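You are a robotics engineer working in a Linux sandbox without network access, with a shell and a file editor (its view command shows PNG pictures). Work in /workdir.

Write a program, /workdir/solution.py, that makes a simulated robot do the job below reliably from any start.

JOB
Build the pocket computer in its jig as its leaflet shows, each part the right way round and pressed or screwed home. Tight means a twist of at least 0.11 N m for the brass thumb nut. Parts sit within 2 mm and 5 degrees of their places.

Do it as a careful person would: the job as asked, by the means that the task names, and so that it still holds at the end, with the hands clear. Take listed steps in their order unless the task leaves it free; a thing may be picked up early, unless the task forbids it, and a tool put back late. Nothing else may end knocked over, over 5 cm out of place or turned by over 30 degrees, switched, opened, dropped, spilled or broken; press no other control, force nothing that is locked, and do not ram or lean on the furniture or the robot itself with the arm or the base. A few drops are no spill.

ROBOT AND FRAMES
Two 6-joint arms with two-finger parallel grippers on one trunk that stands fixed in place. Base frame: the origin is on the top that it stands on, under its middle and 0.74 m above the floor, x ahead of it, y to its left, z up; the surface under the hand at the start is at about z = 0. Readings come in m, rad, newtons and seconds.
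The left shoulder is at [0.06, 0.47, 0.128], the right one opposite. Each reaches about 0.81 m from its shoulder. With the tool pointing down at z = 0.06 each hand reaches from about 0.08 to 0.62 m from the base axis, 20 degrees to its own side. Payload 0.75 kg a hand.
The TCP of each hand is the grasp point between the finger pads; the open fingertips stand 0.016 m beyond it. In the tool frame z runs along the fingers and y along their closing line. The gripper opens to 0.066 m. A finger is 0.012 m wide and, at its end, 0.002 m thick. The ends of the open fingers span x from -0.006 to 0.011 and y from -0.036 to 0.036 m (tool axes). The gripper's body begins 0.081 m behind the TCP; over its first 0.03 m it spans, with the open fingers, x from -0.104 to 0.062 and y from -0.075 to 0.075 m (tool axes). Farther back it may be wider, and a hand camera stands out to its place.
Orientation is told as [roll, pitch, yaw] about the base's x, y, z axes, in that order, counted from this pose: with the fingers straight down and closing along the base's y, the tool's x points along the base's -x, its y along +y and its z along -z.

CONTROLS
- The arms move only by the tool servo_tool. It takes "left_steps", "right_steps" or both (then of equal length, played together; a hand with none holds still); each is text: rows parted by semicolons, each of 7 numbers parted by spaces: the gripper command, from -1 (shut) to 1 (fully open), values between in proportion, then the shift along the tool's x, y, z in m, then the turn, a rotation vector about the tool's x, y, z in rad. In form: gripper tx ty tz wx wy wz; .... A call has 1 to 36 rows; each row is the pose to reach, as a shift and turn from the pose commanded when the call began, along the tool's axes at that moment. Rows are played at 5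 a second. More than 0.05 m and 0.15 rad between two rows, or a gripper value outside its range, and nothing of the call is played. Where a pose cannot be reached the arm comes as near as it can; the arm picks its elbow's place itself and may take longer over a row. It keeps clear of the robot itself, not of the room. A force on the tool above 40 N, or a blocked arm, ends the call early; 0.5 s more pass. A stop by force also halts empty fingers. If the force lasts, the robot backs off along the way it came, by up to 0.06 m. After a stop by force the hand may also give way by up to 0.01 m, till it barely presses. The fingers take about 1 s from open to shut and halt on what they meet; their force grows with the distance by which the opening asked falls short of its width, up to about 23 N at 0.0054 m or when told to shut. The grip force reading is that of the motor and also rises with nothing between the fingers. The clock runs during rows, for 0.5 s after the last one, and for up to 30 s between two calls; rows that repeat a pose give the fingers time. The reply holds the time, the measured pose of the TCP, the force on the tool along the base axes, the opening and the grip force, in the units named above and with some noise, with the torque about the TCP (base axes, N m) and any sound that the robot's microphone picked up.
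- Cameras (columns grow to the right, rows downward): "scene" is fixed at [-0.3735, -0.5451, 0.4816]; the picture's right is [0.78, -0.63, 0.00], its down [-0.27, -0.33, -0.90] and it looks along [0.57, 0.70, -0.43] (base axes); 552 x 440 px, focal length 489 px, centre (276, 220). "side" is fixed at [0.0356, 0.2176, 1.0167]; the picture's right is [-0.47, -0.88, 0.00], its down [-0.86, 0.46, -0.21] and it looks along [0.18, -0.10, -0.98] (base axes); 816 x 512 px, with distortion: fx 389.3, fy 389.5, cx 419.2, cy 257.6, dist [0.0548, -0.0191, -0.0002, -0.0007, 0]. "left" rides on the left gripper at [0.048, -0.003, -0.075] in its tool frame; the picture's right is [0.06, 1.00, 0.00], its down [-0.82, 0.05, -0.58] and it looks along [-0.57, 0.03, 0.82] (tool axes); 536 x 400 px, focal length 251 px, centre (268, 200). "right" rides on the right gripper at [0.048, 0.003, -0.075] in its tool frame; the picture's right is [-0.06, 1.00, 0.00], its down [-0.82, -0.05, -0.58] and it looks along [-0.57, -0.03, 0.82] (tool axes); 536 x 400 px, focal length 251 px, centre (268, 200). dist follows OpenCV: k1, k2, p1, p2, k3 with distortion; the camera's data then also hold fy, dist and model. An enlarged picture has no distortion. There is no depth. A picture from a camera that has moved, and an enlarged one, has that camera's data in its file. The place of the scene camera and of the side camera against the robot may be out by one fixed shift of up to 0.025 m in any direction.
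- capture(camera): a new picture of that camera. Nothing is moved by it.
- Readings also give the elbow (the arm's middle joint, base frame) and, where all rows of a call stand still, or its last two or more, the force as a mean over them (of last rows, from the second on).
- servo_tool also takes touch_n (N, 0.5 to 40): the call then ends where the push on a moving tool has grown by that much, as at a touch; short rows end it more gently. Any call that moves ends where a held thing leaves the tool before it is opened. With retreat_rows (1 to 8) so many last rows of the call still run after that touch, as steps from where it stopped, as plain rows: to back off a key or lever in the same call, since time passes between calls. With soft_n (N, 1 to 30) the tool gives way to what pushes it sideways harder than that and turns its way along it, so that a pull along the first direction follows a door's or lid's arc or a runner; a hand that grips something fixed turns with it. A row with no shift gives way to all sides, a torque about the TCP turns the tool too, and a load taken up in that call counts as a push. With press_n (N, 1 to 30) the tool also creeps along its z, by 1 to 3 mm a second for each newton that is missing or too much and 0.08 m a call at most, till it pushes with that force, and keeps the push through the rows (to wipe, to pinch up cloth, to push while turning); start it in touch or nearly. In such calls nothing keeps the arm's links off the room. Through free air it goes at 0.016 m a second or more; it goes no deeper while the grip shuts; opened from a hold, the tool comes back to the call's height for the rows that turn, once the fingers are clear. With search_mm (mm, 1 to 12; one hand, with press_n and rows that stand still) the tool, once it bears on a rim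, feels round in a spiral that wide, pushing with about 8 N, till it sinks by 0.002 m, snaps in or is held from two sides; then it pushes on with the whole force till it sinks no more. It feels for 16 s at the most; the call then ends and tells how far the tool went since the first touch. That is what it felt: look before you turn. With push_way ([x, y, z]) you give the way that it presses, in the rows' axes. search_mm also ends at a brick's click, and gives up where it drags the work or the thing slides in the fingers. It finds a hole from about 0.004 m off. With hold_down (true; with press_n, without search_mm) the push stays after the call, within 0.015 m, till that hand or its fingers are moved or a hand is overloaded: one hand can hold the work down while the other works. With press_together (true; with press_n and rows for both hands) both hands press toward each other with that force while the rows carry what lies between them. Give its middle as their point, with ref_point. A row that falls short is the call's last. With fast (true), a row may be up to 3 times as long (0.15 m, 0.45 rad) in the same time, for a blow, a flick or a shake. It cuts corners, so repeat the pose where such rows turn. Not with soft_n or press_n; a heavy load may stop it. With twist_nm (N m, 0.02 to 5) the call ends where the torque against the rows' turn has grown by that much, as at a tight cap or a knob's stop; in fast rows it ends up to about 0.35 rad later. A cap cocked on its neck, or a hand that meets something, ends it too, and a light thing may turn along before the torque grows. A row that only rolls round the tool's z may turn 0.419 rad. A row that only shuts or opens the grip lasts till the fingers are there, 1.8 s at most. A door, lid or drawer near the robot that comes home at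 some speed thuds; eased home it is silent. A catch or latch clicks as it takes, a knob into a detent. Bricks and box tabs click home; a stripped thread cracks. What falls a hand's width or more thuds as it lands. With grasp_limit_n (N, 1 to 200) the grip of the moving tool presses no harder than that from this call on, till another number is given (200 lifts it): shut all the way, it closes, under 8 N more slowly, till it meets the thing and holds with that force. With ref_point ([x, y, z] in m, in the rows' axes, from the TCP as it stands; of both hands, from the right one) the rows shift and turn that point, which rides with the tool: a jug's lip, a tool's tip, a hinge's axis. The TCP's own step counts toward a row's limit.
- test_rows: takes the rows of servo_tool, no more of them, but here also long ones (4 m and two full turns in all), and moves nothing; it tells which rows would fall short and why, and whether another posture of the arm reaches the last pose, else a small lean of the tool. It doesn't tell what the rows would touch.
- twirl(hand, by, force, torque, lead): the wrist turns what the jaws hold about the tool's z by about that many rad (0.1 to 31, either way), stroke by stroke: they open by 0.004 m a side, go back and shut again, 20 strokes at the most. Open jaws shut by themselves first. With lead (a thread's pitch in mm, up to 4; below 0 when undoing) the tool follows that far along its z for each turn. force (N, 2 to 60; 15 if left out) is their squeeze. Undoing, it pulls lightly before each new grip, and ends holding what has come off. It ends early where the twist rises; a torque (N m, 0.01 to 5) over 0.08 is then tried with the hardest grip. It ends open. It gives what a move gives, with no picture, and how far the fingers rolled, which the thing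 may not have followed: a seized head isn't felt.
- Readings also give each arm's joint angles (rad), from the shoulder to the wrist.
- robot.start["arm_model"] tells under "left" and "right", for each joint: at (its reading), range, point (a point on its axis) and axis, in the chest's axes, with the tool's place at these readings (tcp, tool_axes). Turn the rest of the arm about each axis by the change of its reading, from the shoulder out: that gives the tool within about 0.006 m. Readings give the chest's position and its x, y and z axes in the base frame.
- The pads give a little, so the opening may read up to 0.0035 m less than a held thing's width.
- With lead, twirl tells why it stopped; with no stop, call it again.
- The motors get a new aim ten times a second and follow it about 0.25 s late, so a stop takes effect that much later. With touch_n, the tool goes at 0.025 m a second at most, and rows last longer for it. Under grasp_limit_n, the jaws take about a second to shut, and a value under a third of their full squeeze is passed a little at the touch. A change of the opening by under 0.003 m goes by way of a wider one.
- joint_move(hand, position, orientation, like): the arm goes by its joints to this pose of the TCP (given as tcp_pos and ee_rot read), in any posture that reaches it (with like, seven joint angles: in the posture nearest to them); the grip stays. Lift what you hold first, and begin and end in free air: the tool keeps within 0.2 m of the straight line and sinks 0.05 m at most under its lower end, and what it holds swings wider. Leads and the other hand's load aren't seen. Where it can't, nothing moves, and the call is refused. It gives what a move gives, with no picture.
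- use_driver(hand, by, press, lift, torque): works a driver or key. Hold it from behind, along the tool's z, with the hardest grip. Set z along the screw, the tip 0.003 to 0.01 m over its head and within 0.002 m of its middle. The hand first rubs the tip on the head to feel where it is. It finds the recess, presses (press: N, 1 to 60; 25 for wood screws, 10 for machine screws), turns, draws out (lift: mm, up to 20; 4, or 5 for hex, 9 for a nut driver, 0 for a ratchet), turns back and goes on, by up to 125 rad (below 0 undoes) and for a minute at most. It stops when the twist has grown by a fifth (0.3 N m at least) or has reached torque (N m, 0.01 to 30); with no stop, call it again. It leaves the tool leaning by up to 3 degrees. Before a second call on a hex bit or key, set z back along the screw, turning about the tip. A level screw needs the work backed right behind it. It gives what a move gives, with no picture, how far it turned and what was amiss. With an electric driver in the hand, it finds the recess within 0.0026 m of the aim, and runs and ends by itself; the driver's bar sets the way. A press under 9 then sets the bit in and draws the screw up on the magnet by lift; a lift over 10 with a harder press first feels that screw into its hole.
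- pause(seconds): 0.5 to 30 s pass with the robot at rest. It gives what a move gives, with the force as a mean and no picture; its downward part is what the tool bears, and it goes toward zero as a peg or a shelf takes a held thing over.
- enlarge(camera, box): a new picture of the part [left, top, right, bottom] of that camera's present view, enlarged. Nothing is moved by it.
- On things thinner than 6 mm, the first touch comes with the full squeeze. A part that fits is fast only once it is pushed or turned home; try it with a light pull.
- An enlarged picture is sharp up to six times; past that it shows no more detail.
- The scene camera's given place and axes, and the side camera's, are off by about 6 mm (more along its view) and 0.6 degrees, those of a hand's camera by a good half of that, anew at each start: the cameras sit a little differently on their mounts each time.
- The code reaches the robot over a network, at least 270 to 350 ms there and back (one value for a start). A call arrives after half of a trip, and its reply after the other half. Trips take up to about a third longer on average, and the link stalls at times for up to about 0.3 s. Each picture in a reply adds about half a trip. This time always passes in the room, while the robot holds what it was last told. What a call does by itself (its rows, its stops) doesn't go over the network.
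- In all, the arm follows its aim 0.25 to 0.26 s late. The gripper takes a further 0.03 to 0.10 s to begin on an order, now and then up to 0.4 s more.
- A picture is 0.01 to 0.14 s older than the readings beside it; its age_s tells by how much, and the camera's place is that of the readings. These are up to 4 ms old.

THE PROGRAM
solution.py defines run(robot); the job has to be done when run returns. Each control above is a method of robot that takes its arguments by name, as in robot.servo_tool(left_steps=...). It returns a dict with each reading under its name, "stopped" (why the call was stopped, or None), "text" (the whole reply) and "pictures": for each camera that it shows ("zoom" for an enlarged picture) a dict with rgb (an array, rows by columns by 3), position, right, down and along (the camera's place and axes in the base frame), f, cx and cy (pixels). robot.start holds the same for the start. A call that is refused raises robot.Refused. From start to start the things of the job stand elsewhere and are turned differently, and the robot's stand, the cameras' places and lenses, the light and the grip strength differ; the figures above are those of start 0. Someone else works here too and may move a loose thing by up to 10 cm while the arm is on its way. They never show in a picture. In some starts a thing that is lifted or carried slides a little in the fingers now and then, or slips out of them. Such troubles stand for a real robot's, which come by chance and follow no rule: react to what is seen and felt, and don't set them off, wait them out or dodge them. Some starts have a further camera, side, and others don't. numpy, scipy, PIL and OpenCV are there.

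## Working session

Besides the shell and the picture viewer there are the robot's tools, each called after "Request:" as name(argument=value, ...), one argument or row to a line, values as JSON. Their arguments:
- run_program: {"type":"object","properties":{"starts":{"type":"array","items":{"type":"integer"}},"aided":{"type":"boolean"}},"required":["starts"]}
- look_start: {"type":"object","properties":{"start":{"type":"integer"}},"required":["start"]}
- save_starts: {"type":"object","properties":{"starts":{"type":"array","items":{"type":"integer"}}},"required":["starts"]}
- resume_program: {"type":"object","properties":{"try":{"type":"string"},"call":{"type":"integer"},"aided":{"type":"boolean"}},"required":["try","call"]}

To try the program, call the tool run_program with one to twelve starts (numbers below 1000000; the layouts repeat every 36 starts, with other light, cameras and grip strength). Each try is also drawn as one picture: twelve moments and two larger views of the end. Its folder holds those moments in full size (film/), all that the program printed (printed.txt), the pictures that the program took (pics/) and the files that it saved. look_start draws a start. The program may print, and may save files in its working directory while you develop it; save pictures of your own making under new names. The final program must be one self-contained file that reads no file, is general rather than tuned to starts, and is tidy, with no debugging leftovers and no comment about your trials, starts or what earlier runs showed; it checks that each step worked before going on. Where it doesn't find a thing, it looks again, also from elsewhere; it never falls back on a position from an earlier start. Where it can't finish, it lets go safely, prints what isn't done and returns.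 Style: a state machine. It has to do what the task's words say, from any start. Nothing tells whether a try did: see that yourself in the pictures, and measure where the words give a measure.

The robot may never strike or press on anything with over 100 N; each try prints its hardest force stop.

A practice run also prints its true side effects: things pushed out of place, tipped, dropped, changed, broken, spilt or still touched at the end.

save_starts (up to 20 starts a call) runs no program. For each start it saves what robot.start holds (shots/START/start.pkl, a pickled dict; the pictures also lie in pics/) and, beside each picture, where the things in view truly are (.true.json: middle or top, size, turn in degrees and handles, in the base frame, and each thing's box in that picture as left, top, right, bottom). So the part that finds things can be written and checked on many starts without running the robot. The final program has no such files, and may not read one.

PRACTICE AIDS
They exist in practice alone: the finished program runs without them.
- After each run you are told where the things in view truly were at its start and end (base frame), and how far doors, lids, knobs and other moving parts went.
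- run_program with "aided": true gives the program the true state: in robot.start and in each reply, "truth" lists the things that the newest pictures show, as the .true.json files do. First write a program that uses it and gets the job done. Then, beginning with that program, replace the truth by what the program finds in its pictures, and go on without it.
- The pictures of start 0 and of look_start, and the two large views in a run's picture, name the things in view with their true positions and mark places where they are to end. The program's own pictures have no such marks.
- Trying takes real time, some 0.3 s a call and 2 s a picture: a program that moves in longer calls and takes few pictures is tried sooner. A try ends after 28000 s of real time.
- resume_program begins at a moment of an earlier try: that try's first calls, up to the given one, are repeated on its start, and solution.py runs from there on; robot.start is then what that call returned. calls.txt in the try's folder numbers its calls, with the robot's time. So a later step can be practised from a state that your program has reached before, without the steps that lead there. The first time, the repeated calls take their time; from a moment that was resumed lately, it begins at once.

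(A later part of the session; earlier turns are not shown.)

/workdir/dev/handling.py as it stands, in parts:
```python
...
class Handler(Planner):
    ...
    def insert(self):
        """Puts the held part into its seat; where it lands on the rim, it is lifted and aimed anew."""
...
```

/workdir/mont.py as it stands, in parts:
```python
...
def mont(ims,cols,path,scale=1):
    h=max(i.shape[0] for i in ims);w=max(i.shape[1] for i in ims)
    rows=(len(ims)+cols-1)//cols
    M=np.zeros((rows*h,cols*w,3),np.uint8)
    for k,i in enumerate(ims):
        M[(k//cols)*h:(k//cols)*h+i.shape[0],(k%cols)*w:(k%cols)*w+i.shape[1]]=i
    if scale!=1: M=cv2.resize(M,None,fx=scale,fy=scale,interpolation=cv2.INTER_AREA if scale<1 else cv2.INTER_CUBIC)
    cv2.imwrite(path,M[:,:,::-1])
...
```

Request:
run_program(
  starts=[7052,7025,7020,7023,7024,7029,7034,7041,7048,7049,7051,7054],
)

```text
start 7052: the program ran to its end; ended at 1423 s after 760 calls; force stops 0; side effects: none; picture: runs/040_start7052/film.png
truly, at the start (base frame, m): main board middle [0.101, -0.154, 0.005], turned -65.0 degrees; round speaker middle [0.273, -0.27, 0.006], turned 158.0 degrees; middle frame middle [0.155, 0.218, 0.012], turned -41.0 degrees; processor module middle [0.099, -0.36, 0.004], turned 122.0 degrees; copper heat sink middle [0.143, -0.035, 0.005], turned 118.0 degrees; lithium cell middle [0.462, 0.086, 0.009], turned 101.0 degrees; lithium cell middle [0.354, -0.08, 0.011], turned -171.0 degrees; brass thumb nut middle [0.216, -0.35, 0.006], turned -43.0 degrees; brass thumb nut middle [0.32, -0.223, 0.006], turned -48.0 degrees; screen unit middle [0.344, 0.205, 0.006], turned 96.0 degrees; keyboard unit middle [0.451, -0.263, 0.006], turned -136.0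 degrees; back shell middle [0.245, 0.0, 0.023], turned -90.0 degrees; pocket computer leaflet middle [0.577, 0.052, 0.133], turned -92.0 degrees; black banana plug middle [0.305, -0.483, 0.006], turned -1.0 degrees; yellow banana plug middle [0.241, -0.458, 0.006], turned -1.0 degrees; red banana plug middle [0.175, -0.438, 0.006], turned -1.0 degrees
truly, at the end (base frame, m): main board middle [0.275, 0.0, 0.018], turned -90.0 degrees; round speaker middle [0.271, -0.03, 0.021], turned 68.0 degrees; middle frame middle [0.244, 0.0, 0.02], turned -90.0 degrees; processor module middle [0.271, 0.028, 0.019], turned -90.0 degrees; copper heat sink middle [0.271, 0.028, 0.026], turned 0.0 degrees; lithium cell middle [0.212, 0.028, 0.021], turned -90.0 degrees; lithium cell middle [0.212, -0.028, 0.021], turned -90.0 degrees; brass thumb nut middle [0.245, -0.048, 0.037], turned -127.0 degrees; brass thumb nut middle [0.245, 0.062, 0.037], turned -170.0 degrees; screen unit middle [0.281, 0.0, 0.034], turned -90.0 degrees; keyboard unit middle [0.208, 0.0, 0.034], turned -90.0 degrees; yellow banana plug middle [0.241, -0.458, 0.006], turned -1.0 degrees; red banana plug middle [0.175, -0.438, 0.006], turned -1.0 degrees; black banana plug middle [0.305, -0.483, 0.006], turned -1.0 degrees; scorched board middle [0.25, 0.605, 0.008], turned -97.0 degrees; green banana plug middle [0.274, -0.628, 0.006], turned -1.0 degrees
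All parts are built in.

start 7025: the program ran to its end; ended at 1395 s after 721 calls; force stops 0; side effects: none; picture: runs/040_start7025/film.png
truly, at the start (base frame, m): main board middle [0.153, -0.163, 0.005], turned -15.0 degrees; round speaker middle [0.242, -0.248, 0.006], turned 8.0 degrees; middle frame middle [0.169, 0.242, 0.012], turned 95.0 degrees; processor module middle [0.271, -0.167, 0.004], turned -100.0 degrees; copper heat sink middle [0.026, -0.203, 0.005], turned -73.0 degrees; lithium cell middle [0.288, -0.247, 0.009], turned -88.0 degrees; lithium cell middle [0.445, -0.036, 0.009], turned -76.0 degrees; brass thumb nut middle [0.331, -0.161, 0.006], turned -101.0 degrees; brass thumb nut middle [0.197, -0.26, 0.006], turned -19.0 degrees; screen unit middle [0.401, 0.267, 0.006], turned 61.0 degrees; keyboard unit middle [0.372, -0.318, 0.006], turned 106.0 degrees; scorched board middle [0.25, 0.605, 0.008], turned -97.0 degrees; dock leaflet middle [0.449, 0.745, 0.133], turned -90.0 degrees; yellow banana plug middle [0.241, -0.458, 0.006], turned -1.0 degrees; red banana plug middle [0.175, -0.438, 0.006], turned -1.0 degrees; black banana plug middle [0.305, -0.483, 0.006], turned -1.0 degrees
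truly, at the end (base frame, m): main board middle [0.275, -0.001, 0.018], turned -90.0 degrees; round speaker middle [0.272, -0.031, 0.021], turned -81.0 degrees; middle frame middle [0.245, 0.0, 0.02], turned -90.0 degrees; processor module middle [0.271, 0.027, 0.019], turned -90.0 degrees; copper heat sink middle [0.271, 0.027, 0.026], turned -180.0 degrees; lithium cell middle [0.212, 0.028, 0.021], turned -90.0 degrees; lithium cell middle [0.212, -0.028, 0.02], turned -90.0 degrees; brass thumb nut middle [0.245, -0.048, 0.037], turned 85.0 degrees; brass thumb nut middle [0.245, 0.062, 0.037], turned -136.0 degrees; screen unit middle [0.281, 0.0, 0.034], turned -90.0 degrees; keyboard unit middle [0.208, 0.0, 0.034], turned -90.0 degrees; yellow banana plug middle [0.241, -0.458, 0.006], turned -1.0 degrees; red banana plug middle [0.175, -0.438, 0.006], turned -1.0 degrees; black banana plug middle [0.305, -0.483, 0.006], turned -1.0 degrees; scorched board middle [0.25, 0.605, 0.008], turned -97.0 degrees; green banana plug middle [0.274, -0.628, 0.006], turned -1.0 degrees
All parts are built in.

start 7020: the program ran to its end; ended at 1356 s after 731 calls; force stops 0; side effects: none; picture: runs/040_start7020/film.png
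truly, at the start (base frame, m): main board middle [0.314, -0.174, 0.005], turned -98.0 degrees; round speaker middle [0.109, -0.263, 0.006], turned 160.0 degrees; middle frame middle [0.063, 0.25, 0.012], turned -134.0 degrees; processor module middle [0.396, -0.195, 0.004], turned -115.0 degrees; copper heat sink middle [0.122, 0.003, 0.005], turned -98.0 degrees; lithium cell middle [0.375, 0.19, 0.013], turned -90.0 degrees; lithium cell middle [0.426, 0.141, 0.009], turned 124.0 degrees; brass thumb nut middle [0.224, -0.006, 0.006], turned 151.0 degrees; brass thumb nut middle [0.275, -0.012, 0.006], turned -44.0 degrees; screen unit middle [0.392, 0.336, 0.006], turned -105.0 degrees; keyboard unit middle [0.381, -0.019, 0.006], turned 123.0 degrees; back shell middle [0.245, 0.15, 0.023], turned -90.0 degrees; pocket computer leaflet middle [0.572, 0.048, 0.133], turned -92.0 degrees; yellow banana plug middle [0.241, -0.308, 0.006], turned -1.0 degrees; black banana plug middle [0.305, -0.333, 0.006], turned -1.0 degrees; red banana plug middle [0.175, -0.288, 0.006], turned -1.0 degrees
truly, at the end (base frame, m): main board middle [0.275, 0.15, 0.018], turned -90.0 degrees; round speaker middle [0.272, 0.12, 0.021], turned 70.0 degrees; middle frame middle [0.244, 0.151, 0.02], turned -90.0 degrees; processor module middle [0.272, 0.178, 0.019], turned -90.0 degrees; copper heat sink middle [0.272, 0.178, 0.026], turned 180.0 degrees; lithium cell middle [0.212, 0.122, 0.021], turned -90.0 degrees; lithium cell middle [0.212, 0.178, 0.021], turned -90.0 degrees; brass thumb nut middle [0.245, 0.212, 0.037], turned 41.0 degrees; brass thumb nut middle [0.245, 0.102, 0.037], turned -170.0 degrees; screen unit middle [0.281, 0.151, 0.034], turned -90.0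 degrees; keyboard unit middle [0.208, 0.151, 0.034], turned -90.0 degrees; black banana plug middle [0.305, -0.333, 0.006], turned -1.0 degrees; yellow banana plug middle [0.241, -0.308, 0.006], turned -1.0 degrees; green banana plug middle [0.274, -0.478, 0.006], turned -1.0 degrees; red banana plug middle [0.175, -0.288, 0.006], turned -1.0 degrees; blue banana plug middle [0.208, -0.488, 0.006], turned -1.0 degrees
All parts are built in.

start 7023: the program ran to its end; ended at 1636 s after 845 calls; force stops 0; side effects: none; picture: runs/040_start7023/film.png
truly, at the start (base frame, m): main board middle [0.131, -0.161, 0.005], turned -19.0 degrees; round speaker middle [0.236, -0.187, 0.006], turned 71.0 degrees; middle frame middle [0.229, 0.319, 0.012], turned 7.0 degrees; processor module middle [0.227, -0.255, 0.004], turned 98.0 degrees; copper heat sink middle [0.427, 0.017, 0.005], turned -149.0 degrees; lithium cell middle [0.152, -0.04, 0.009], turned -33.0 degrees; lithium cell middle [0.354, 0.183, 0.011], turned -19.0 degrees; brass thumb nut middle [0.155, 0.015, 0.006], turned -68.0 degrees; brass thumb nut middle [0.141, -0.3, 0.006], turned 130.0 degrees; screen unit middle [0.404, 0.386, 0.006], turned 87.0 degrees; keyboard unit middle [0.355, -0.108, 0.006], turned -68.0 degrees; back shell middle [0.245, 0.1, 0.023], turned -90.0 degrees; pocket computer leaflet middle [0.56, 0.154, 0.133], turned -90.0 degrees; yellow banana plug middle [0.241, -0.358, 0.006], turned -1.0 degrees; black banana plug middle [0.305, -0.383, 0.006], turned -1.0 degrees; red banana plug middle [0.175, -0.338, 0.006], turned -1.0 degrees
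truly, at the end (base frame, m): main board middle [0.274, 0.101, 0.018], turned -90.0 degrees; round speaker middle [0.271, 0.071, 0.021], turned -19.0 degrees; middle frame middle [0.244, 0.1, 0.02], turned -90.0 degrees; processor module middle [0.271, 0.129, 0.019], turned -90.0 degrees; copper heat sink middle [0.271, 0.129, 0.026], turned -90.0 degrees; lithium cell middle [0.212, 0.073, 0.021], turned -89.0 degrees; lithium cell middle [0.212, 0.129, 0.021], turned -90.0 degrees; brass thumb nut middle [0.245, 0.053, 0.037], turned 158.0 degrees; brass thumb nut middle [0.245, 0.163, 0.037], turned -14.0 degrees; screen unit middle [0.28, 0.1, 0.034], turned -90.0 degrees; keyboard unit middle [0.208, 0.1, 0.034], turned -90.0 degrees; yellow banana plug middle [0.241, -0.358, 0.006], turned -1.0 degrees; black banana plug middle [0.305, -0.383, 0.006], turned -1.0 degrees; red banana plug middle [0.175, -0.338, 0.006], turned -1.0 degrees; green banana plug middle [0.274, -0.528, 0.006], turned -1.0 degrees; blue banana plug middle [0.208, -0.538, 0.006], turned -1.0 degrees
All parts are built in.

start 7024: the program ran to its end; ended at 1303 s after 705 calls; force stops 0; side effects: none; picture: runs/040_start7024/film.png
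truly, at the start (base frame, m): main board middle [0.115, -0.19, 0.005], turned -13.0 degrees; round speaker middle [0.175, -0.114, 0.006], turned -158.0 degrees; middle frame middle [0.168, 0.192, 0.012], turned -81.0 degrees; processor module middle [0.163, -0.341, 0.004], turned -159.0 degrees; copper heat sink middle [0.437, -0.221, 0.005], turned -58.0 degrees; lithium cell middle [0.52, 0.256, 0.009], turned 30.0 degrees; lithium cell middle [0.439, 0.051, 0.009], turned -74.0 degrees; brass thumb nut middle [0.267, -0.138, 0.006], turned 3.0 degrees; brass thumb nut middle [0.347, -0.053, 0.006], turned -33.0 degrees; screen unit middle [0.376, 0.225, 0.006], turned -82.0 degrees; keyboard unit middle [0.366, -0.193, 0.006], turned -93.0 degrees; back shell middle [0.245, 0.0, 0.023], turned -90.0 degrees; pocket computer leaflet middle [0.574, 0.002, 0.133], turned -89.0 degrees; yellow banana plug middle [0.241, -0.458, 0.006], turned -1.0 degrees; red banana plug middle [0.175, -0.438, 0.006], turned -1.0 degrees; black banana plug middle [0.305, -0.483, 0.006], turned -1.0 degrees
truly, at the end (base frame, m): main board middle [0.275, 0.0, 0.018], turned -90.0 degrees; round speaker middle [0.272, -0.029, 0.021], turned 112.0 degrees; middle frame middle [0.245, 0.0, 0.02], turned -90.0 degrees; processor module middle [0.272, 0.028, 0.019], turned -90.0 degrees; copper heat sink middle [0.272, 0.028, 0.026], turned 180.0 degrees; lithium cell middle [0.212, 0.028, 0.02], turned -90.0 degrees; lithium cell middle [0.212, -0.028, 0.021], turned -90.0 degrees; brass thumb nut middle [0.245, -0.047, 0.037], turned -122.0 degrees; brass thumb nut middle [0.245, 0.063, 0.037], turned -155.0 degrees; screen unit middle [0.282, 0.0, 0.034], turned -90.0 degrees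; keyboard unit middle [0.209, 0.0, 0.034], turned -90.0 degrees; yellow banana plug middle [0.241, -0.458, 0.006], turned -1.0 degrees; red banana plug middle [0.175, -0.438, 0.006], turned -1.0 degrees; black banana plug middle [0.305, -0.483, 0.006], turned -1.0 degrees; scorched board middle [0.25, 0.605, 0.008], turned -97.0 degrees; green banana plug middle [0.274, -0.628, 0.006], turned -1.0 degrees
All parts are built in.

start 7029: the program ran to its end; ended at 1209 s after 651 calls; force stops 0; side effects: none; picture: runs/040_start7029/film.png
truly, at the start (base frame, m): main board middle [0.057, -0.163, 0.005], turned 61.0 degrees; round speaker middle [0.395, -0.349, 0.006], turned 146.0 degrees; middle frame middle [0.263, 0.263, 0.012], turned -58.0 degrees; processor module middle [0.243, -0.231, 0.004], turned 112.0 degrees; copper heat sink middle [0.428, -0.158, 0.005], turned -91.0 degrees; lithium cell middle [0.421, -0.219, 0.009], turned -121.0 degrees; lithium cell middle [0.375, -0.04, 0.013], turned -90.0 degrees; brass thumb nut middle [0.23, -0.325, 0.006], turned -96.0 degrees; brass thumb nut middle [0.255, -0.284, 0.006], turned 170.0 degrees; screen unit middle [0.435, 0.256, 0.006], turned 60.0 degrees; keyboard unit middle [0.329, -0.193, 0.006], turned 105.0 degrees; back shell middle [0.245, 0.0, 0.023], turned -90.0 degrees; pocket computer leaflet middle [0.567, -0.07, 0.133], turned -91.0 degrees; yellow banana plug middle [0.241, -0.458, 0.006], turned -1.0 degrees; red banana plug middle [0.175, -0.438, 0.006], turned -1.0 degrees; black banana plug middle [0.305, -0.483, 0.006], turned -1.0 degrees
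truly, at the end (base frame, m): main board middle [0.275, 0.0, 0.018], turned -90.0 degrees; round speaker middle [0.272, -0.03, 0.021], turned 56.0 degrees; middle frame middle [0.244, -0.001, 0.02], turned -90.0 degrees; processor module middle [0.271, 0.028, 0.019], turned -90.0 degrees; copper heat sink middle [0.271, 0.028, 0.026], turned 0.0 degrees; lithium cell middle [0.212, 0.028, 0.02], turned -90.0 degrees; lithium cell middle [0.212, -0.028, 0.02], turned -90.0 degrees; brass thumb nut middle [0.245, -0.048, 0.037], turned 137.0 degrees; brass thumb nut middle [0.245, 0.062, 0.037], turned -15.0 degrees; screen unit middle [0.281, -0.001, 0.034], turned -90.0 degrees; keyboard unit middle [0.208, -0.001, 0.034], turned -90.0 degrees; yellow banana plug middle [0.241, -0.458, 0.006], turned -1.0 degrees; red banana plug middle [0.175, -0.438, 0.006], turned -1.0 degrees; black banana plug middle [0.305, -0.483, 0.006], turned -1.0 degrees; scorched board middle [0.25, 0.605, 0.008], turned -97.0 degrees; green banana plug middle [0.274, -0.628, 0.006], turned -1.0 degrees
All parts are built in.

start 7034: the program ran to its end; ended at 1237 s after 655 calls; force stops 0; side effects: none; picture: runs/040_start7034/film.png
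truly, at the start (base frame, m): main board middle [0.058, -0.152, 0.005], turned -107.0 degrees; round speaker middle [0.175, -0.296, 0.006], turned 144.0 degrees; middle frame middle [-0.005, 0.203, 0.012], turned 34.0 degrees; processor module middle [0.082, -0.285, 0.004], turned -102.0 degrees; copper heat sink middle [0.359, -0.142, 0.005], turned -86.0 degrees; lithium cell middle [0.288, -0.089, 0.009], turned -91.0 degrees; lithium cell middle [0.224, -0.172, 0.009], turned 104.0 degrees; brass thumb nut middle [0.163, -0.361, 0.006], turned 177.0 degrees; brass thumb nut middle [0.254, -0.246, 0.006], turned -138.0 degrees; screen unit middle [0.295, 0.261, 0.006], turned -60.0 degrees; keyboard unit middle [0.361, -0.27, 0.006], turned -131.0 degrees; black banana plug middle [0.255, -0.483, 0.006], turned -1.0 degrees; yellow banana plug middle [0.191, -0.458, 0.006], turned -1.0 degrees; dock leaflet middle [0.398, 0.745, 0.133], turned -90.0 degrees; green banana plug middle [0.224, -0.628, 0.006], turned -1.0 degrees; scorched board middle [0.2, 0.605, 0.008], turned -97.0 degrees
truly, at the end (base frame, m): main board middle [0.225, 0.0, 0.018], turned -90.0 degrees; round speaker middle [0.223, -0.029, 0.021], turned 54.0 degrees; middle frame middle [0.195, 0.0, 0.02], turned -90.0 degrees; processor module middle [0.222, 0.028, 0.019], turned -91.0 degrees; copper heat sink middle [0.222, 0.028, 0.026], turned 180.0 degrees; lithium cell middle [0.162, -0.028, 0.02], turned -90.0 degrees; lithium cell middle [0.162, 0.028, 0.02], turned -90.0 degrees; brass thumb nut middle [0.195, -0.048, 0.037], turned 171.0 degrees; brass thumb nut middle [0.195, 0.062, 0.037], turned 41.0 degrees; screen unit middle [0.232, 0.0, 0.034], turned -90.0 degrees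; keyboard unit middle [0.159, 0.0, 0.034], turned -90.0 degrees; yellow banana plug middle [0.191, -0.458, 0.006], turned -1.0 degrees; black banana plug middle [0.255, -0.483, 0.006], turned -1.0 degrees; red banana plug middle [0.125, -0.438, 0.006], turned -1.0 degrees; scorched board middle [0.2, 0.605, 0.008], turned -97.0 degrees; green banana plug middle [0.224, -0.628, 0.006], turned -1.0 degrees
All parts are built in.

start 7041: the program ran to its end; ended at 1353 s after 753 calls; force stops 0; side effects: none; picture: runs/040_start7041/film.png
truly, at the start (base frame, m): main board middle [0.084, -0.309, 0.005], turned 160.0 degrees; round speaker middle [0.227, -0.149, 0.006], turned -162.0 degrees; middle frame middle [0.148, 0.271, 0.012], turned -40.0 degrees; processor module middle [0.537, -0.225, 0.004], turned 69.0 degrees; copper heat sink middle [0.279, 0.126, 0.005], turned -8.0 degrees; lithium cell middle [0.432, -0.065, 0.009], turned 157.0 degrees; lithium cell middle [0.122, 0.004, 0.009], turned 87.0 degrees; brass thumb nut middle [0.303, -0.115, 0.006], turned -47.0 degrees; brass thumb nut middle [0.139, -0.229, 0.006], turned -57.0 degrees; screen unit middle [0.385, 0.291, 0.006], turned -129.0 degrees; keyboard unit middle [0.371, -0.248, 0.006], turned -81.0 degrees; back shell middle [0.245, 0.0, 0.023], turned -90.0 degrees; pocket computer leaflet middle [0.578, 0.039, 0.133], turned -89.0 degrees; yellow banana plug middle [0.241, -0.458, 0.006], turned -1.0 degrees; black banana plug middle [0.305, -0.483, 0.006], turned -1.0 degrees; red banana plug middle [0.175, -0.438, 0.006], turned -1.0 degrees
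truly, at the end (base frame, m): main board middle [0.275, 0.0, 0.018], turned -90.0 degrees; round speaker middle [0.272, -0.03, 0.021], turned 107.0 degrees; middle frame middle [0.245, -0.001, 0.02], turned -90.0 degrees; processor module middle [0.272, 0.028, 0.019], turned -90.0 degrees; copper heat sink middle [0.272, 0.028, 0.026], turned -180.0 degrees; lithium cell middle [0.212, -0.028, 0.02], turned -90.0 degrees; lithium cell middle [0.212, 0.028, 0.021], turned -90.0 degrees; brass thumb nut middle [0.245, -0.048, 0.037], turned -162.0 degrees; brass thumb nut middle [0.245, 0.062, 0.037], turned -174.0 degrees; screen unit middle [0.281, -0.001, 0.034], turned -90.0 degrees; keyboard unit middle [0.209, -0.001, 0.034], turned -90.0 degrees; yellow banana plug middle [0.241, -0.458, 0.006], turned -1.0 degrees; red banana plug middle [0.175, -0.438, 0.006], turned -1.0 degrees; black banana plug middle [0.305, -0.483, 0.006], turned -1.0 degrees; scorched board middle [0.25, 0.605, 0.008], turned -97.0 degrees; green banana plug middle [0.274, -0.628, 0.006], turned -1.0 degrees
All parts are built in.

start 7048: the program ran to its end; ended at 1295 s after 719 calls; force stops 0; side effects: none; picture: runs/040_start7048/film.png
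truly, at the start (base frame, m): main board middle [0.19, -0.226, 0.005], turned -13.0 degrees; round speaker middle [0.227, -0.054, 0.006], turned 44.0 degrees; middle frame middle [0.037, 0.176, 0.012], turned 57.0 degrees; processor module middle [0.354, -0.257, 0.004], turned -53.0 degrees; copper heat sink middle [0.096, 0.019, 0.005], turned 116.0 degrees; lithium cell middle [0.279, 0.208, 0.011], turned -177.0 degrees; lithium cell middle [0.213, 0.367, 0.009], turned -2.0 degrees; brass thumb nut middle [0.201, -0.135, 0.006], turned -138.0 degrees; brass thumb nut middle [0.299, -0.202, 0.006], turned -154.0 degrees; screen unit middle [0.394, 0.321, 0.006], turned -99.0 degrees; keyboard unit middle [0.345, -0.088, 0.006], turned -96.0 degrees; pocket computer leaflet middle [0.578, 0.156, 0.133], turned -87.0 degrees; back shell middle [0.245, 0.1, 0.023], turned -90.0 degrees; yellow banana plug middle [0.241, -0.358, 0.006], turned -1.0 degrees; black banana plug middle [0.305, -0.383, 0.006], turned -1.0 degrees; red banana plug middle [0.175, -0.338, 0.006], turned -1.0 degrees
truly, at the end (base frame, m): main board middle [0.275, 0.1, 0.018], turned -90.0 degrees; round speaker middle [0.272, 0.07, 0.021], turned -47.0 degrees; middle frame middle [0.245, 0.1, 0.02], turned -90.0 degrees; processor module middle [0.272, 0.128, 0.019], turned -90.0 degrees; copper heat sink middle [0.272, 0.128, 0.026], turned 0.0 degrees; lithium cell middle [0.212, 0.128, 0.02], turned -90.0 degrees; lithium cell middle [0.212, 0.072, 0.02], turned -90.0 degrees; brass thumb nut middle [0.245, 0.162, 0.037], turned 99.0 degrees; brass thumb nut middle [0.245, 0.052, 0.037], turned 22.0 degrees; screen unit middle [0.281, 0.1, 0.034], turned -90.0 degrees; keyboard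 unit middle [0.209, 0.1, 0.034], turned -90.0 degrees; yellow banana plug middle [0.241, -0.358, 0.006], turned -1.0 degrees; black banana plug middle [0.305, -0.383, 0.006], turned -1.0 degrees; red banana plug middle [0.175, -0.338, 0.006], turned -1.0 degrees; green banana plug middle [0.274, -0.528, 0.006], turned -1.0 degrees; blue banana plug middle [0.208, -0.538, 0.006], turned -1.0 degrees
All parts are built in.

start 7049: the program ran to its end; ended at 1591 s after 823 calls; force stops 0; side effects: none; picture: runs/040_start7049/film.png
truly, at the start (base frame, m): main board middle [0.014, -0.196, 0.005], turned -157.0 degrees; round speaker middle [0.395, -0.297, 0.006], turned -66.0 degrees; middle frame middle [0.127, 0.292, 0.012], turned 57.0 degrees; processor module middle [0.095, -0.289, 0.004], turned 123.0 degrees; copper heat sink middle [0.13, -0.096, 0.005], turned 9.0 degrees; lithium cell middle [0.319, 0.237, 0.009], turned -58.0 degrees; lithium cell middle [0.334, 0.116, 0.009], turned -100.0 degrees; brass thumb nut middle [0.375, -0.253, 0.006], turned -115.0 degrees; brass thumb nut middle [0.212, -0.109, 0.006], turned 31.0 degrees; screen unit middle [0.465, 0.367, 0.006], turned 180.0 degrees; keyboard unit middle [0.316, -0.124, 0.006], turned -125.0 degrees; back shell middle [0.245, 0.05, 0.023], turned -90.0 degrees; pocket computer leaflet middle [0.565, 0.066, 0.133], turned -86.0 degrees; black banana plug middle [0.305, -0.433, 0.006], turned -1.0 degrees; yellow banana plug middle [0.241, -0.408, 0.006], turned -1.0 degrees; red banana plug middle [0.175, -0.388, 0.006], turned -1.0 degrees
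truly, at the end (base frame, m): main board middle [0.275, 0.05, 0.018], turned -90.0 degrees; round speaker middle [0.272, 0.019, 0.021], turned -156.0 degrees; middle frame middle [0.245, 0.05, 0.02], turned -90.0 degrees; processor module middle [0.272, 0.078, 0.019], turned -90.0 degrees; copper heat sink middle [0.272, 0.078, 0.026], turned 90.0 degrees; lithium cell middle [0.212, 0.078, 0.02], turned -90.0 degrees; lithium cell middle [0.212, 0.022, 0.02], turned -89.0 degrees; brass thumb nut middle [0.245, 0.112, 0.037], turned 131.0 degrees; brass thumb nut middle [0.245, 0.002, 0.037], turned -91.0 degrees; screen unit middle [0.282, 0.05, 0.034], turned -90.0 degrees; keyboard unit middle [0.209, 0.049, 0.034], turned -90.0 degrees; yellow banana plug middle [0.241, -0.408, 0.006], turned -1.0 degrees; black banana plug middle [0.305, -0.433, 0.006], turned -1.0 degrees; red banana plug middle [0.175, -0.388, 0.006], turned -1.0 degrees; green banana plug middle [0.274, -0.578, 0.006], turned -1.0 degrees; blue banana plug middle [0.208, -0.588, 0.006], turned -1.0 degrees
All parts are built in.

start 7051: the program ran to its end; ended at 1526 s after 798 calls; force stops 0; side effects: none; picture: runs/040_start7051/film.png
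truly, at the start (base frame, m): main board middle [0.113, -0.065, 0.005], turned 166.0 degrees; round speaker middle [0.067, -0.329, 0.006], turned 124.0 degrees; middle frame middle [0.147, 0.288, 0.012], turned 112.0 degrees; processor module middle [0.42, -0.209, 0.004], turned 15.0 degrees; copper heat sink middle [0.192, -0.153, 0.005], turned -29.0 degrees; lithium cell middle [0.29, -0.041, 0.009], turned 71.0 degrees; lithium cell middle [0.407, 0.121, 0.011], turned 30.0 degrees; brass thumb nut middle [0.141, -0.133, 0.006], turned 65.0 degrees; brass thumb nut middle [0.286, -0.229, 0.006], turned 106.0 degrees; screen unit middle [0.344, 0.345, 0.006], turned -159.0 degrees; keyboard unit middle [0.39, -0.07, 0.006], turned -91.0 degrees; back shell middle [0.245, 0.1, 0.023], turned -90.0 degrees; pocket computer leaflet middle [0.563, 0.058, 0.133], turned -92.0 degrees; yellow banana plug middle [0.241, -0.358, 0.006], turned -1.0 degrees; black banana plug middle [0.305, -0.383, 0.006], turned -1.0 degrees; red banana plug middle [0.175, -0.338, 0.006], turned -1.0 degrees
truly, at the end (base frame, m): main board middle [0.275, 0.1, 0.018], turned -90.0 degrees; round speaker middle [0.272, 0.071, 0.021], turned -146.0 degrees; middle frame middle [0.246, 0.1, 0.02], turned -90.0 degrees; processor module middle [0.272, 0.128, 0.019], turned -90.0 degrees; copper heat sink middle [0.272, 0.128, 0.026], turned 180.0 degrees; lithium cell middle [0.212, 0.128, 0.02], turned -89.0 degrees; lithium cell middle [0.212, 0.072, 0.02], turned -90.0 degrees; brass thumb nut middle [0.245, 0.052, 0.037], turned -46.0 degrees; brass thumb nut middle [0.245, 0.162, 0.037], turned -2.0 degrees; screen unit middle [0.282, 0.1, 0.034], turned -90.0 degrees; keyboard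 unit middle [0.209, 0.1, 0.034], turned -90.0 degrees; yellow banana plug middle [0.241, -0.358, 0.006], turned -1.0 degrees; black banana plug middle [0.305, -0.383, 0.006], turned -1.0 degrees; red banana plug middle [0.175, -0.338, 0.006], turned -1.0 degrees; green banana plug middle [0.274, -0.528, 0.006], turned -1.0 degrees; blue banana plug middle [0.208, -0.538, 0.006], turned -1.0 degrees
All parts are built in.

start 7054: the program ran to its end; ended at 1410 s after 730 calls; force stops 0; side effects: none; picture: runs/040_start7054/film.png
truly, at the start (base frame, m): main board middle [0.129, -0.078, 0.005], turned -80.0 degrees; round speaker middle [0.21, -0.292, 0.006], turned -173.0 degrees; middle frame middle [0.124, 0.272, 0.012], turned 48.0 degrees; processor module middle [0.114, -0.234, 0.004], turned -43.0 degrees; copper heat sink middle [0.34, -0.077, 0.005], turned -47.0 degrees; lithium cell middle [0.491, 0.309, 0.009], turned 149.0 degrees; lithium cell middle [0.222, -0.161, 0.009], turned -19.0 degrees; brass thumb nut middle [0.241, -0.106, 0.006], turned -167.0 degrees; brass thumb nut middle [0.052, -0.127, 0.006], turned -92.0 degrees; screen unit middle [0.376, 0.264, 0.006], turned -88.0 degrees; keyboard unit middle [0.386, -0.205, 0.006], turned -107.0 degrees; back shell middle [0.245, 0.05, 0.023], turned -90.0 degrees; pocket computer leaflet middle [0.549, 0.045, 0.133], turned -89.0 degrees; black banana plug middle [0.305, -0.433, 0.006], turned -1.0 degrees; yellow banana plug middle [0.241, -0.408, 0.006], turned -1.0 degrees; red banana plug middle [0.175, -0.388, 0.006], turned -1.0 degrees
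truly, at the end (base frame, m): main board middle [0.276, 0.05, 0.018], turned -90.0 degrees; round speaker middle [0.273, 0.02, 0.021], turned 97.0 degrees; middle frame middle [0.245, 0.05, 0.02], turned -90.0 degrees; processor module middle [0.273, 0.078, 0.019], turned -90.0 degrees; copper heat sink middle [0.273, 0.078, 0.026], turned 180.0 degrees; lithium cell middle [0.212, 0.078, 0.02], turned -90.0 degrees; lithium cell middle [0.212, 0.022, 0.02], turned -90.0 degrees; brass thumb nut middle [0.245, 0.112, 0.037], turned 69.0 degrees; brass thumb nut middle [0.245, 0.002, 0.037], turned 84.0 degrees; screen unit middle [0.281, 0.05, 0.034], turned -90.0 degrees; keyboard unit middle [0.208, 0.05, 0.034], turned -90.0 degrees; yellow banana plug middle [0.241, -0.408, 0.006], turned -1.0 degrees; black banana plug middle [0.305, -0.433, 0.006], turned -1.0 degrees; red banana plug middle [0.175, -0.388, 0.006], turned -1.0 degrees; green banana plug middle [0.274, -0.578, 0.006], turned -1.0 degrees; blue banana plug middle [0.208, -0.588, 0.006], turned -1.0 degrees
All parts are built in.
```

```bash
cd /workdir; for d in runs/040_*; do echo $d $(grep -c pause $d/calls.txt) "| $(cat $d/printed.txt | head -5 | tr '\n' '|')"; done; ls runs/040_start7023; grep -n "pause" solution.py
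```

```text
runs/040_start7020 0 | All parts are built in.|
runs/040_start7023 2 | All parts are built in.|
runs/040_start7024 0 | All parts are built in.|
runs/040_start7025 0 | All parts are built in.|
runs/040_start7029 0 | All parts are built in.|
runs/040_start7034 0 | All parts are built in.|
runs/040_start7041 0 | All parts are built in.|
runs/040_start7048 0 | All parts are built in.|
runs/040_start7049 2 | All parts are built in.|
runs/040_start7051 1 | All parts are built in.|
runs/040_start7052 0 | All parts are built in.|
runs/040_start7054 0 | All parts are built in.|
calls.txt
film
film.png
pics
printed.txt
solution.py
2233:        arm.order(arm.robot.pause, seconds=0.5)
```

View /workdir/runs/040_start7052/film.png

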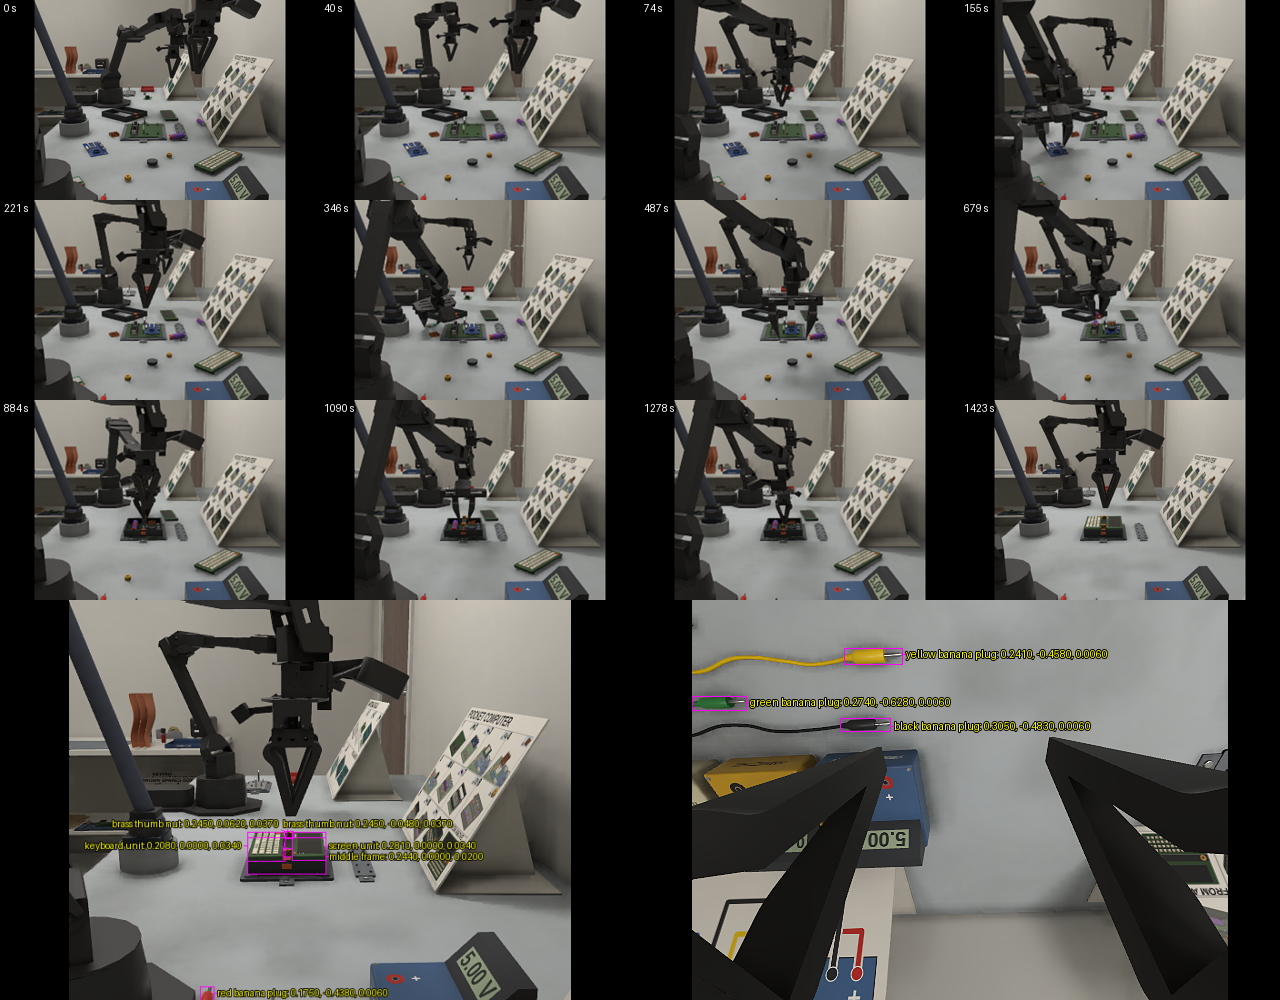

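```bash
cd /workdir; for s in 7023 7049 7051; do echo == $s; grep -n -B6 -A1 "pause" runs/040_start$s/calls.txt | cut -c1-230; done; sed -n 2150,2258p solution.py
```

```text
== 7023
270-270 539.7 s capture
271-271 542.2 s servo_tool
272-272 542.7 s capture
273-273 544.5 s servo_tool
274-274 544.9 s capture
275-275 547.7 s servo_tool
276:276 549.1 s pause
277-277 550.6 s servo_tool
--
795-795 1523.3 s capture
796-796 1525.9 s servo_tool
797-797 1526.3 s capture
798-798 1529.2 s servo_tool
799-799 1529.5 s capture
800-800 1533.9 s servo_tool
801:801 1535.2 s pause
802-802 1536.8 s servo_tool
== 7049
725-725 1383.7 s servo_tool
726-726 1384.0 s capture
727-727 1392.6 s servo_tool
728-728 1392.9 s capture
729-729 1395.6 s servo_tool
730-730 1395.9 s capture
731:731 1397.5 s pause
732-732 1398.8 s servo_tool
--
778-778 1485.6 s capture
779-779 1487.9 s servo_tool
780-780 1488.3 s capture
781-781 1491.3 s servo_tool
782-782 1491.6 s capture
783-783 1494.9 s servo_tool
784:784 1496.2 s pause
785-785 1497.8 s servo_tool
== 7051
180-180 381.4 s servo_tool
181-181 381.9 s capture
182-182 382.5 s enlarge
183-183 386.2 s servo_tool
184-184 386.7 s capture
185-185 387.3 s enlarge
186:186 390.4 s pause
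187-187 393.1 s servo_tool
            self.arm = arm
            view = self.look_at(arm, last[:3, 3] * (1, 1, 0), distance, yaw)
            if view is None:
                continue
            fallen_first = norm(last[:2, 3] - self.jig.place[:2, 3]) < 0.12
            searches = [lambda: self.discover(part, [view]), lambda: self.discover_fallen(part, view, last)]
            if any(search() for search in (searches[::-1] if fallen_first else searches)):
                return State.PLAN
        part.not_at.append(last[:2, 3])
        return State.SURVEY

    def on_plan(self):
        self.jig.place = self.jig_surveyed
        if self.part.fastening == SNAP and self.pressings < PRESSINGS_ALLOWED and self.entered(self.part.place):
            return State.PRESS
        self.move = self.plan(self.part, self.views)
        if self.move.relay:
            self.arm = self.move.arm
            view = self.look_at(self.arm, self.move.target[:3, 3], 0.3)
            self.move = self.plan(self.part, self.views if view is None else [view])
        self.arm = self.move.arm
        if not self.move.relay:
            self.rehearse()
            if self.on_stud(self.part):
                return State.SCREW
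        return State.TAKE

    def on_take(self):
        self.begin_afresh()
        self.approach()
        self.grip()
        return State.RELAY if self.move.relay else State.INSERT

    def on_relay(self):
        lifts = self.move.hold.lifts
        (self.set_down if lifts else self.drag_to)(self.move.target)
        self.setbacks += 0.5
        if self.setbacks > SETBACKS_ALLOWED:
            return State.GIVE_UP
        return State.PLAN if lifts else State.FIND

    def on_insert(self):
        self.insert()
        self.let_go()
        return State.PLAN if self.part.fastening == THREAD else State.PRESS

    def on_screw(self):
        self.screw()
        return State.PRESS

    def on_press(self):
        """Presses on the part if its catch has not shut, and on the parts in reach if one was heard to open."""
        part = self.part
        self.pressings += 1
        if part.fastening == SNAP and not any(arm.clicked for arm in self.arms):
            self.shut_catch()
        placed = [other for other in self.built() + [part] if other.presses]
        suspects = sorted((other for other in placed if not any(lid.covers(other) for lid in placed)),
                          key=lambda other: (norm(other.seat[:2, 3] - part.seat[:2, 3]), other.seat[2, 3]))
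        for suspect in suspects + suspects[:1]:
            if self.open_catches() > 0:
                self.press_home(suspect)
        if self.open_catches() > 0:
            self.doubts.append(f"a catch was heard to open while the {part.name} went in, and not to shut again")
        return State.INSPECT

    def on_inspect(self):
        self.inspect()
        return State.NEXT_PART

    def on_recover(self):
        if isinstance(self.trouble, Blocked) and self.move is not None:
            self.move.hold.cost += 10
            self.barred.append((self.move.arm, self.move.source @ self.move.hold.tool))
        self.empty_hand()
        if self.jig_surveyed is None:
            return State.CALIBRATE
        self.jig.place = self.jig_surveyed
        return State.FIND

    def empty_hand(self):
        """Puts down what the hand still holds, and takes the hand out of the work."""
        arm = self.arm
        arm.order(arm.robot.pause, seconds=0.5)
        if self.in_hand is not None and self.holding() and not arm.clicked and not self.entered(self.held_place()):
            spots = self.free_spots(self.part, self.views, arm, arm)
            spot = next((spot for _, spot in spots if self.take_cost(arm, self.part, self.move.hold, spot) < 1), None)
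            if spot is not None:
                self.set_down(spot)
                return
            self.lower(arm.tool() @ flat_pose(0, 0, arm.tip()[2]))
        if self.in_hand is not None:
            self.part.place, self.in_hand = self.held_place(), None
        arm.set_opening(arm.opening + 0.007)
        self.withdraw()

    def on_give_up(self):
        self.empty_hand()
        return State.FINISH

    def on_finish(self):
        for arm in self.arms:
            if arm.tool()[1, 3] * arm.side < 0.34:
                self.park(arm)
        return State.DONE


def run(robot):
    Job(robot).run()
```

```bash
cd /workdir; ls runs/040_start7023/pics | head -10; ls runs/040_start7023/pics | wc -l; sed -n 255,310p runs/040_start7023/calls.txt | tr '\n' ';'; echo; sed -n 780,846p runs/040_start7023/calls.txt | tr '\n' ';'; echo; sed -n 705,824p runs/040_start7049/calls.txt | tr '\n' ';'; echo;  sed -n 165,215p runs/040_start7051/calls.txt | tr '\n' ';'; cat mont.py | head -30
```

```text
000_left.json
000_left.png
000_right.json
000_right.png
000_scene.json
000_scene.png
000_side.json
000_side.png
006_left.json
006_left.png
546
255 503.7 s servo_tool;256 505.2 s servo_tool;257 505.5 s capture;258 506.1 s enlarge;259 508.9 s servo_tool;260 510.4 s servo_tool;261 512.0 s servo_tool;262 513.7 s servo_tool;263 514.1 s capture;264 523.0 s servo_tool;265 526.8 s servo_tool;266 527.2 s capture;267 536.3 s servo_tool;268 536.7 s capture;269 539.3 s servo_tool;270 539.7 s capture;271 542.2 s servo_tool;272 542.7 s capture;273 544.5 s servo_tool;274 544.9 s capture;275 547.7 s servo_tool;276 549.1 s pause;277 550.6 s servo_tool;278 552.0 s servo_tool;279 553.1 s joint_move;280 554.9 s servo_tool;281 556.6 s servo_tool;282 564.2 s servo_tool;283 564.6 s capture;284 570.6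 s servo_tool;285 571.0 s capture;286 577.1 s servo_tool;287 577.6 s capture;288 579.6 s servo_tool;289 580.0 s capture;290 582.6 s servo_tool;291 582.9 s capture;292 585.0 s servo_tool;293 585.4 s capture;294 587.6 s servo_tool;295 588.0 s capture;296 590.6 s servo_tool;297 591.0 s capture;298 599.6 s servo_tool;299 601.4 s servo_tool;300 601.8 s capture;301 604.7 s servo_tool;302 606.2 s servo_tool;303 607.6 s servo_tool;304 609.2 s servo_tool;305 610.7 s servo_tool;306 612.3 s servo_tool;307 613.7 s servo_tool;308 615.5 s servo_tool;309 617.9 s servo_tool;310 622.6 s servo_tool;
780 1491.9 s servo_tool;781 1493.4 s servo_tool;782 1494.9 s servo_tool;783 1496.5 s servo_tool;784 1498.1 s servo_tool;785 1499.8 s servo_tool;786 1500.3 s capture;787 1506.0 s servo_tool;788 1511.1 s servo_tool;789 1511.5 s capture;790 1516.0 s servo_tool;791 1516.4 s capture;792 1519.4 s servo_tool;793 1519.9 s capture;794 1522.8 s servo_tool;795 1523.3 s capture;796 1525.9 s servo_tool;797 1526.3 s capture;798 1529.2 s servo_tool;799 1529.5 s capture;800 1533.9 s servo_tool;801 1535.2 s pause;802 1536.8 s servo_tool;803 1538.3 s servo_tool;804 1539.5 s joint_move;805 1541.2 s servo_tool;806 1542.8 s servo_tool;807 1547.7 s servo_tool;808 1551.4 s servo_tool;809 1551.8 s capture;810 1575.5 s servo_tool;811 1575.9 s capture;812 1579.2 s servo_tool;813 1579.6 s capture;814 1582.7 s servo_tool;815 1583.1 s capture;816 1585.8 s servo_tool;817 1586.2 s capture;818 1588.3 s servo_tool;819 1588.7 s capture;820 1591.2 s servo_tool;821 1591.6 s capture;822 1593.8 s servo_tool;823 1594.2 s capture;824 1598.5 s servo_tool;825 1598.9 s capture;826 1602.3 s servo_tool;827 1602.7 s capture;828 1605.5 s servo_tool;829 1606.0 s capture;830 1608.8 s servo_tool;831 1609.2 s capture;832 1612.6 s servo_tool;833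 1614.1 s servo_tool;834 1615.7 s servo_tool;835 1617.1 s servo_tool;836 1618.6 s servo_tool;837 1620.0 s servo_tool;838 1621.5 s servo_tool;839 1623.1 s servo_tool;840 1624.6 s servo_tool;841 1626.1 s servo_tool;842 1628.0 s servo_tool;843 1629.8 s servo_tool;844 1630.1 s capture;845 1635.4 s servo_tool;
705 1348.7 s servo_tool;706 1349.9 s servo_tool;707 1351.4 s servo_tool;708 1352.5 s joint_move;709 1354.3 s servo_tool;710 1355.9 s servo_tool;711 1357.6 s servo_tool;712 1359.5 s servo_tool;713 1359.8 s capture;714 1362.1 s servo_tool;715 1364.0 s servo_tool;716 1366.2 s servo_tool;717 1368.2 s servo_tool;718 1369.7 s servo_tool;719 1371.0 s servo_tool;720 1372.4 s servo_tool;721 1373.5 s joint_move;722 1375.2 s servo_tool;723 1376.9 s servo_tool;724 1377.3 s capture;725 1383.7 s servo_tool;726 1384.0 s capture;727 1392.6 s servo_tool;728 1392.9 s capture;729 1395.6 s servo_tool;730 1395.9 s capture;731 1397.5 s pause;732 1398.8 s servo_tool;733 1400.5 s servo_tool;734 1402.1 s servo_tool;735 1409.1 s servo_tool;736 1409.5 s capture;737 1415.4 s servo_tool;738 1415.7 s capture;739 1421.8 s servo_tool;740 1422.2 s capture;741 1424.8 s servo_tool;742 1425.2 s capture;743 1427.1 s servo_tool;744 1427.5 s capture;745 1429.5 s servo_tool;746 1429.9 s capture;747 1431.8 s servo_tool;748 1432.1 s capture;749 1434.3 s servo_tool;750 1434.7 s capture;751 1437.2 s servo_tool;752 1437.6 s capture;753 1439.9 s servo_tool;754 1445.5 s servo_tool;755 1445.8 s capture;756 1448.2 s servo_tool;757 1448.6 s capture;758 1451.0 s servo_tool;759 1451.4 s capture;760 1453.5 s servo_tool;761 1455.0 s servo_tool;762 1456.5 s servo_tool;763 1458.0 s servo_tool;764 1459.5 s servo_tool;765 1461.2 s servo_tool;766 1462.9 s servo_tool;767 1463.3 s capture;768 1468.4 s servo_tool;769 1473.4 s servo_tool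;770 1473.8 s capture;771 1477.4 s servo_tool;772 1477.8 s capture;773 1480.5 s servo_tool;774 1480.9 s capture;775 1482.9 s servo_tool;776 1483.3 s capture;777 1485.2 s servo_tool;778 1485.6 s capture;779 1487.9 s servo_tool;780 1488.3 s capture;781 1491.3 s servo_tool;782 1491.6 s capture;783 1494.9 s servo_tool;784 1496.2 s pause;785 1497.8 s servo_tool;786 1499.3 s servo_tool;787 1500.3 s joint_move;788 1502.1 s servo_tool;789 1503.8 s servo_tool;790 1508.4 s servo_tool;791 1512.6 s servo_tool;792 1513.0 s capture;793 1535.2 s servo_tool;794 1539.9 s servo_tool;795 1540.3 s capture;796 1543.8 s servo_tool;797 1544.2 s capture;798 1546.6 s servo_tool;799 1546.9 s capture;800 1549.2 s servo_tool;801 1549.5 s capture;802 1552.2 s servo_tool;803 1552.6 s capture;804 1554.8 s servo_tool;805 1555.1 s capture;806 1559.1 s servo_tool;807 1559.4 s capture;808 1562.4 s servo_tool;809 1562.8 s capture;810 1566.5 s servo_tool;811 1566.9 s capture;812 1570.0 s servo_tool;813 1570.4 s capture;814 1573.4 s servo_tool;815 1573.7 s capture;816 1576.9 s servo_tool;817 1578.3 s servo_tool;818 1579.8 s servo_tool;819 1581.3 s servo_tool;820 1583.0 s servo_tool;821 1584.7 s servo_tool;822 1585.0 s capture;823 1590.5 s servo_tool;
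165 357.6 s enlarge;166 360.6 s servo_tool;167 362.1 s servo_tool;168 363.6 s servo_tool;169 365.1 s servo_tool;170 366.6 s servo_tool;171 367.0 s capture;172 367.5 s enlarge;173 370.8 s servo_tool;174 372.3 s servo_tool;175 373.8 s servo_tool;176 375.4 s servo_tool;177 375.8 s capture;178 376.3 s enlarge;179 379.6 s servo_tool;180 381.4 s servo_tool;181 381.9 s capture;182 382.5 s enlarge;183 386.2 s servo_tool;184 386.7 s capture;185 387.3 s enlarge;186 390.4 s pause;187 393.1 s servo_tool;188 393.4 s capture;189 394.1 s enlarge;190 397.5 s servo_tool;191 402.1 s servo_tool;192 402.6 s capture;193 403.2 s enlarge;194 406.7 s servo_tool;195 408.2 s servo_tool;196 409.8 s servo_tool;197 411.2 s servo_tool;198 412.7 s servo_tool;199 414.2 s servo_tool;200 415.7 s servo_tool;201 417.4 s servo_tool;202 419.7 s servo_tool;203 422.1 s servo_tool;204 422.6 s capture;205 428.1 s servo_tool;206 432.8 s servo_tool;207 433.2 s capture;208 438.5 s servo_tool;209 438.9 s capture;210 441.5 s servo_tool;211 442.1 s capture;212 444.0 s servo_tool;213 444.4 s capture;214 446.2 s servo_tool;215 446.6 s capture;import sys,pickle,numpy as np,cv2
def mont(ims,cols,path,scale=1):
    h=max(i.shape[0] for i in ims);w=max(i.shape[1] for i in ims)
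    rows=(len(ims)+cols-1)//cols
    M=np.zeros((rows*h,cols*w,3),np.uint8)
    for k,i in enumerate(ims):
        M[(k//cols)*h:(k//cols)*h+i.shape[0],(k%cols)*w:(k%cols)*w+i.shape[1]]=i
    if scale!=1: M=cv2.resize(M,None,fx=scale,fy=scale,interpolation=cv2.INTER_AREA if scale<1 else cv2.INTER_CUBIC)
    cv2.imwrite(path,M[:,:,::-1])
if __name__=='__main__':
    cam=sys.argv[1]; ims=[]
    for s in sys.argv[3:]:
        d=pickle.load(open(f'shots/{s}/start.pkl','rb'))
        im=d['pictures'][cam]['rgb'].copy()
        cv2.putText(im,s,(5,25),0,0.9,(255,0,0),2)
        ims.append(im)
    mont(ims,int(sys.argv[2]),'/tmp/m.png')
```

```bash
cd /workdir; cat > /tmp/mm.py <<'E'
import glob,cv2,sys
sys.path.insert(0,'/workdir')
from mont import mont
sel=[(7023,[272,274,283,285]),(7023,[797,799,809,811]),(7049,[726,728,730,736]),(7049,[780,782,792,795]),(7051,[177,181,184,188])]
ims=[]
for s,cs in sel:
    for c in cs:
        f=sorted(glob.glob(f'/workdir/runs/040_start{s}/pics/{c:03d}_*.png'))
        im=cv2.imread(f[0])[:,:,::-1].copy()
        im=cv2.resize(im,(536,400))
        cv2.putText(im,f'{s} {c}',(5,25),0,0.9,(255,0,0),2)
        ims.append(im)
mont(ims,4,'/tmp/m.png',0.8)
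E
python /tmp/mm.py
```

```text
Traceback (most recent call last):
  File "/tmp/mm.py", line 9, in <module>
    im=cv2.imread(f[0])[:,:,::-1].copy()
                  ~^^^
IndexError: list index out of range
```

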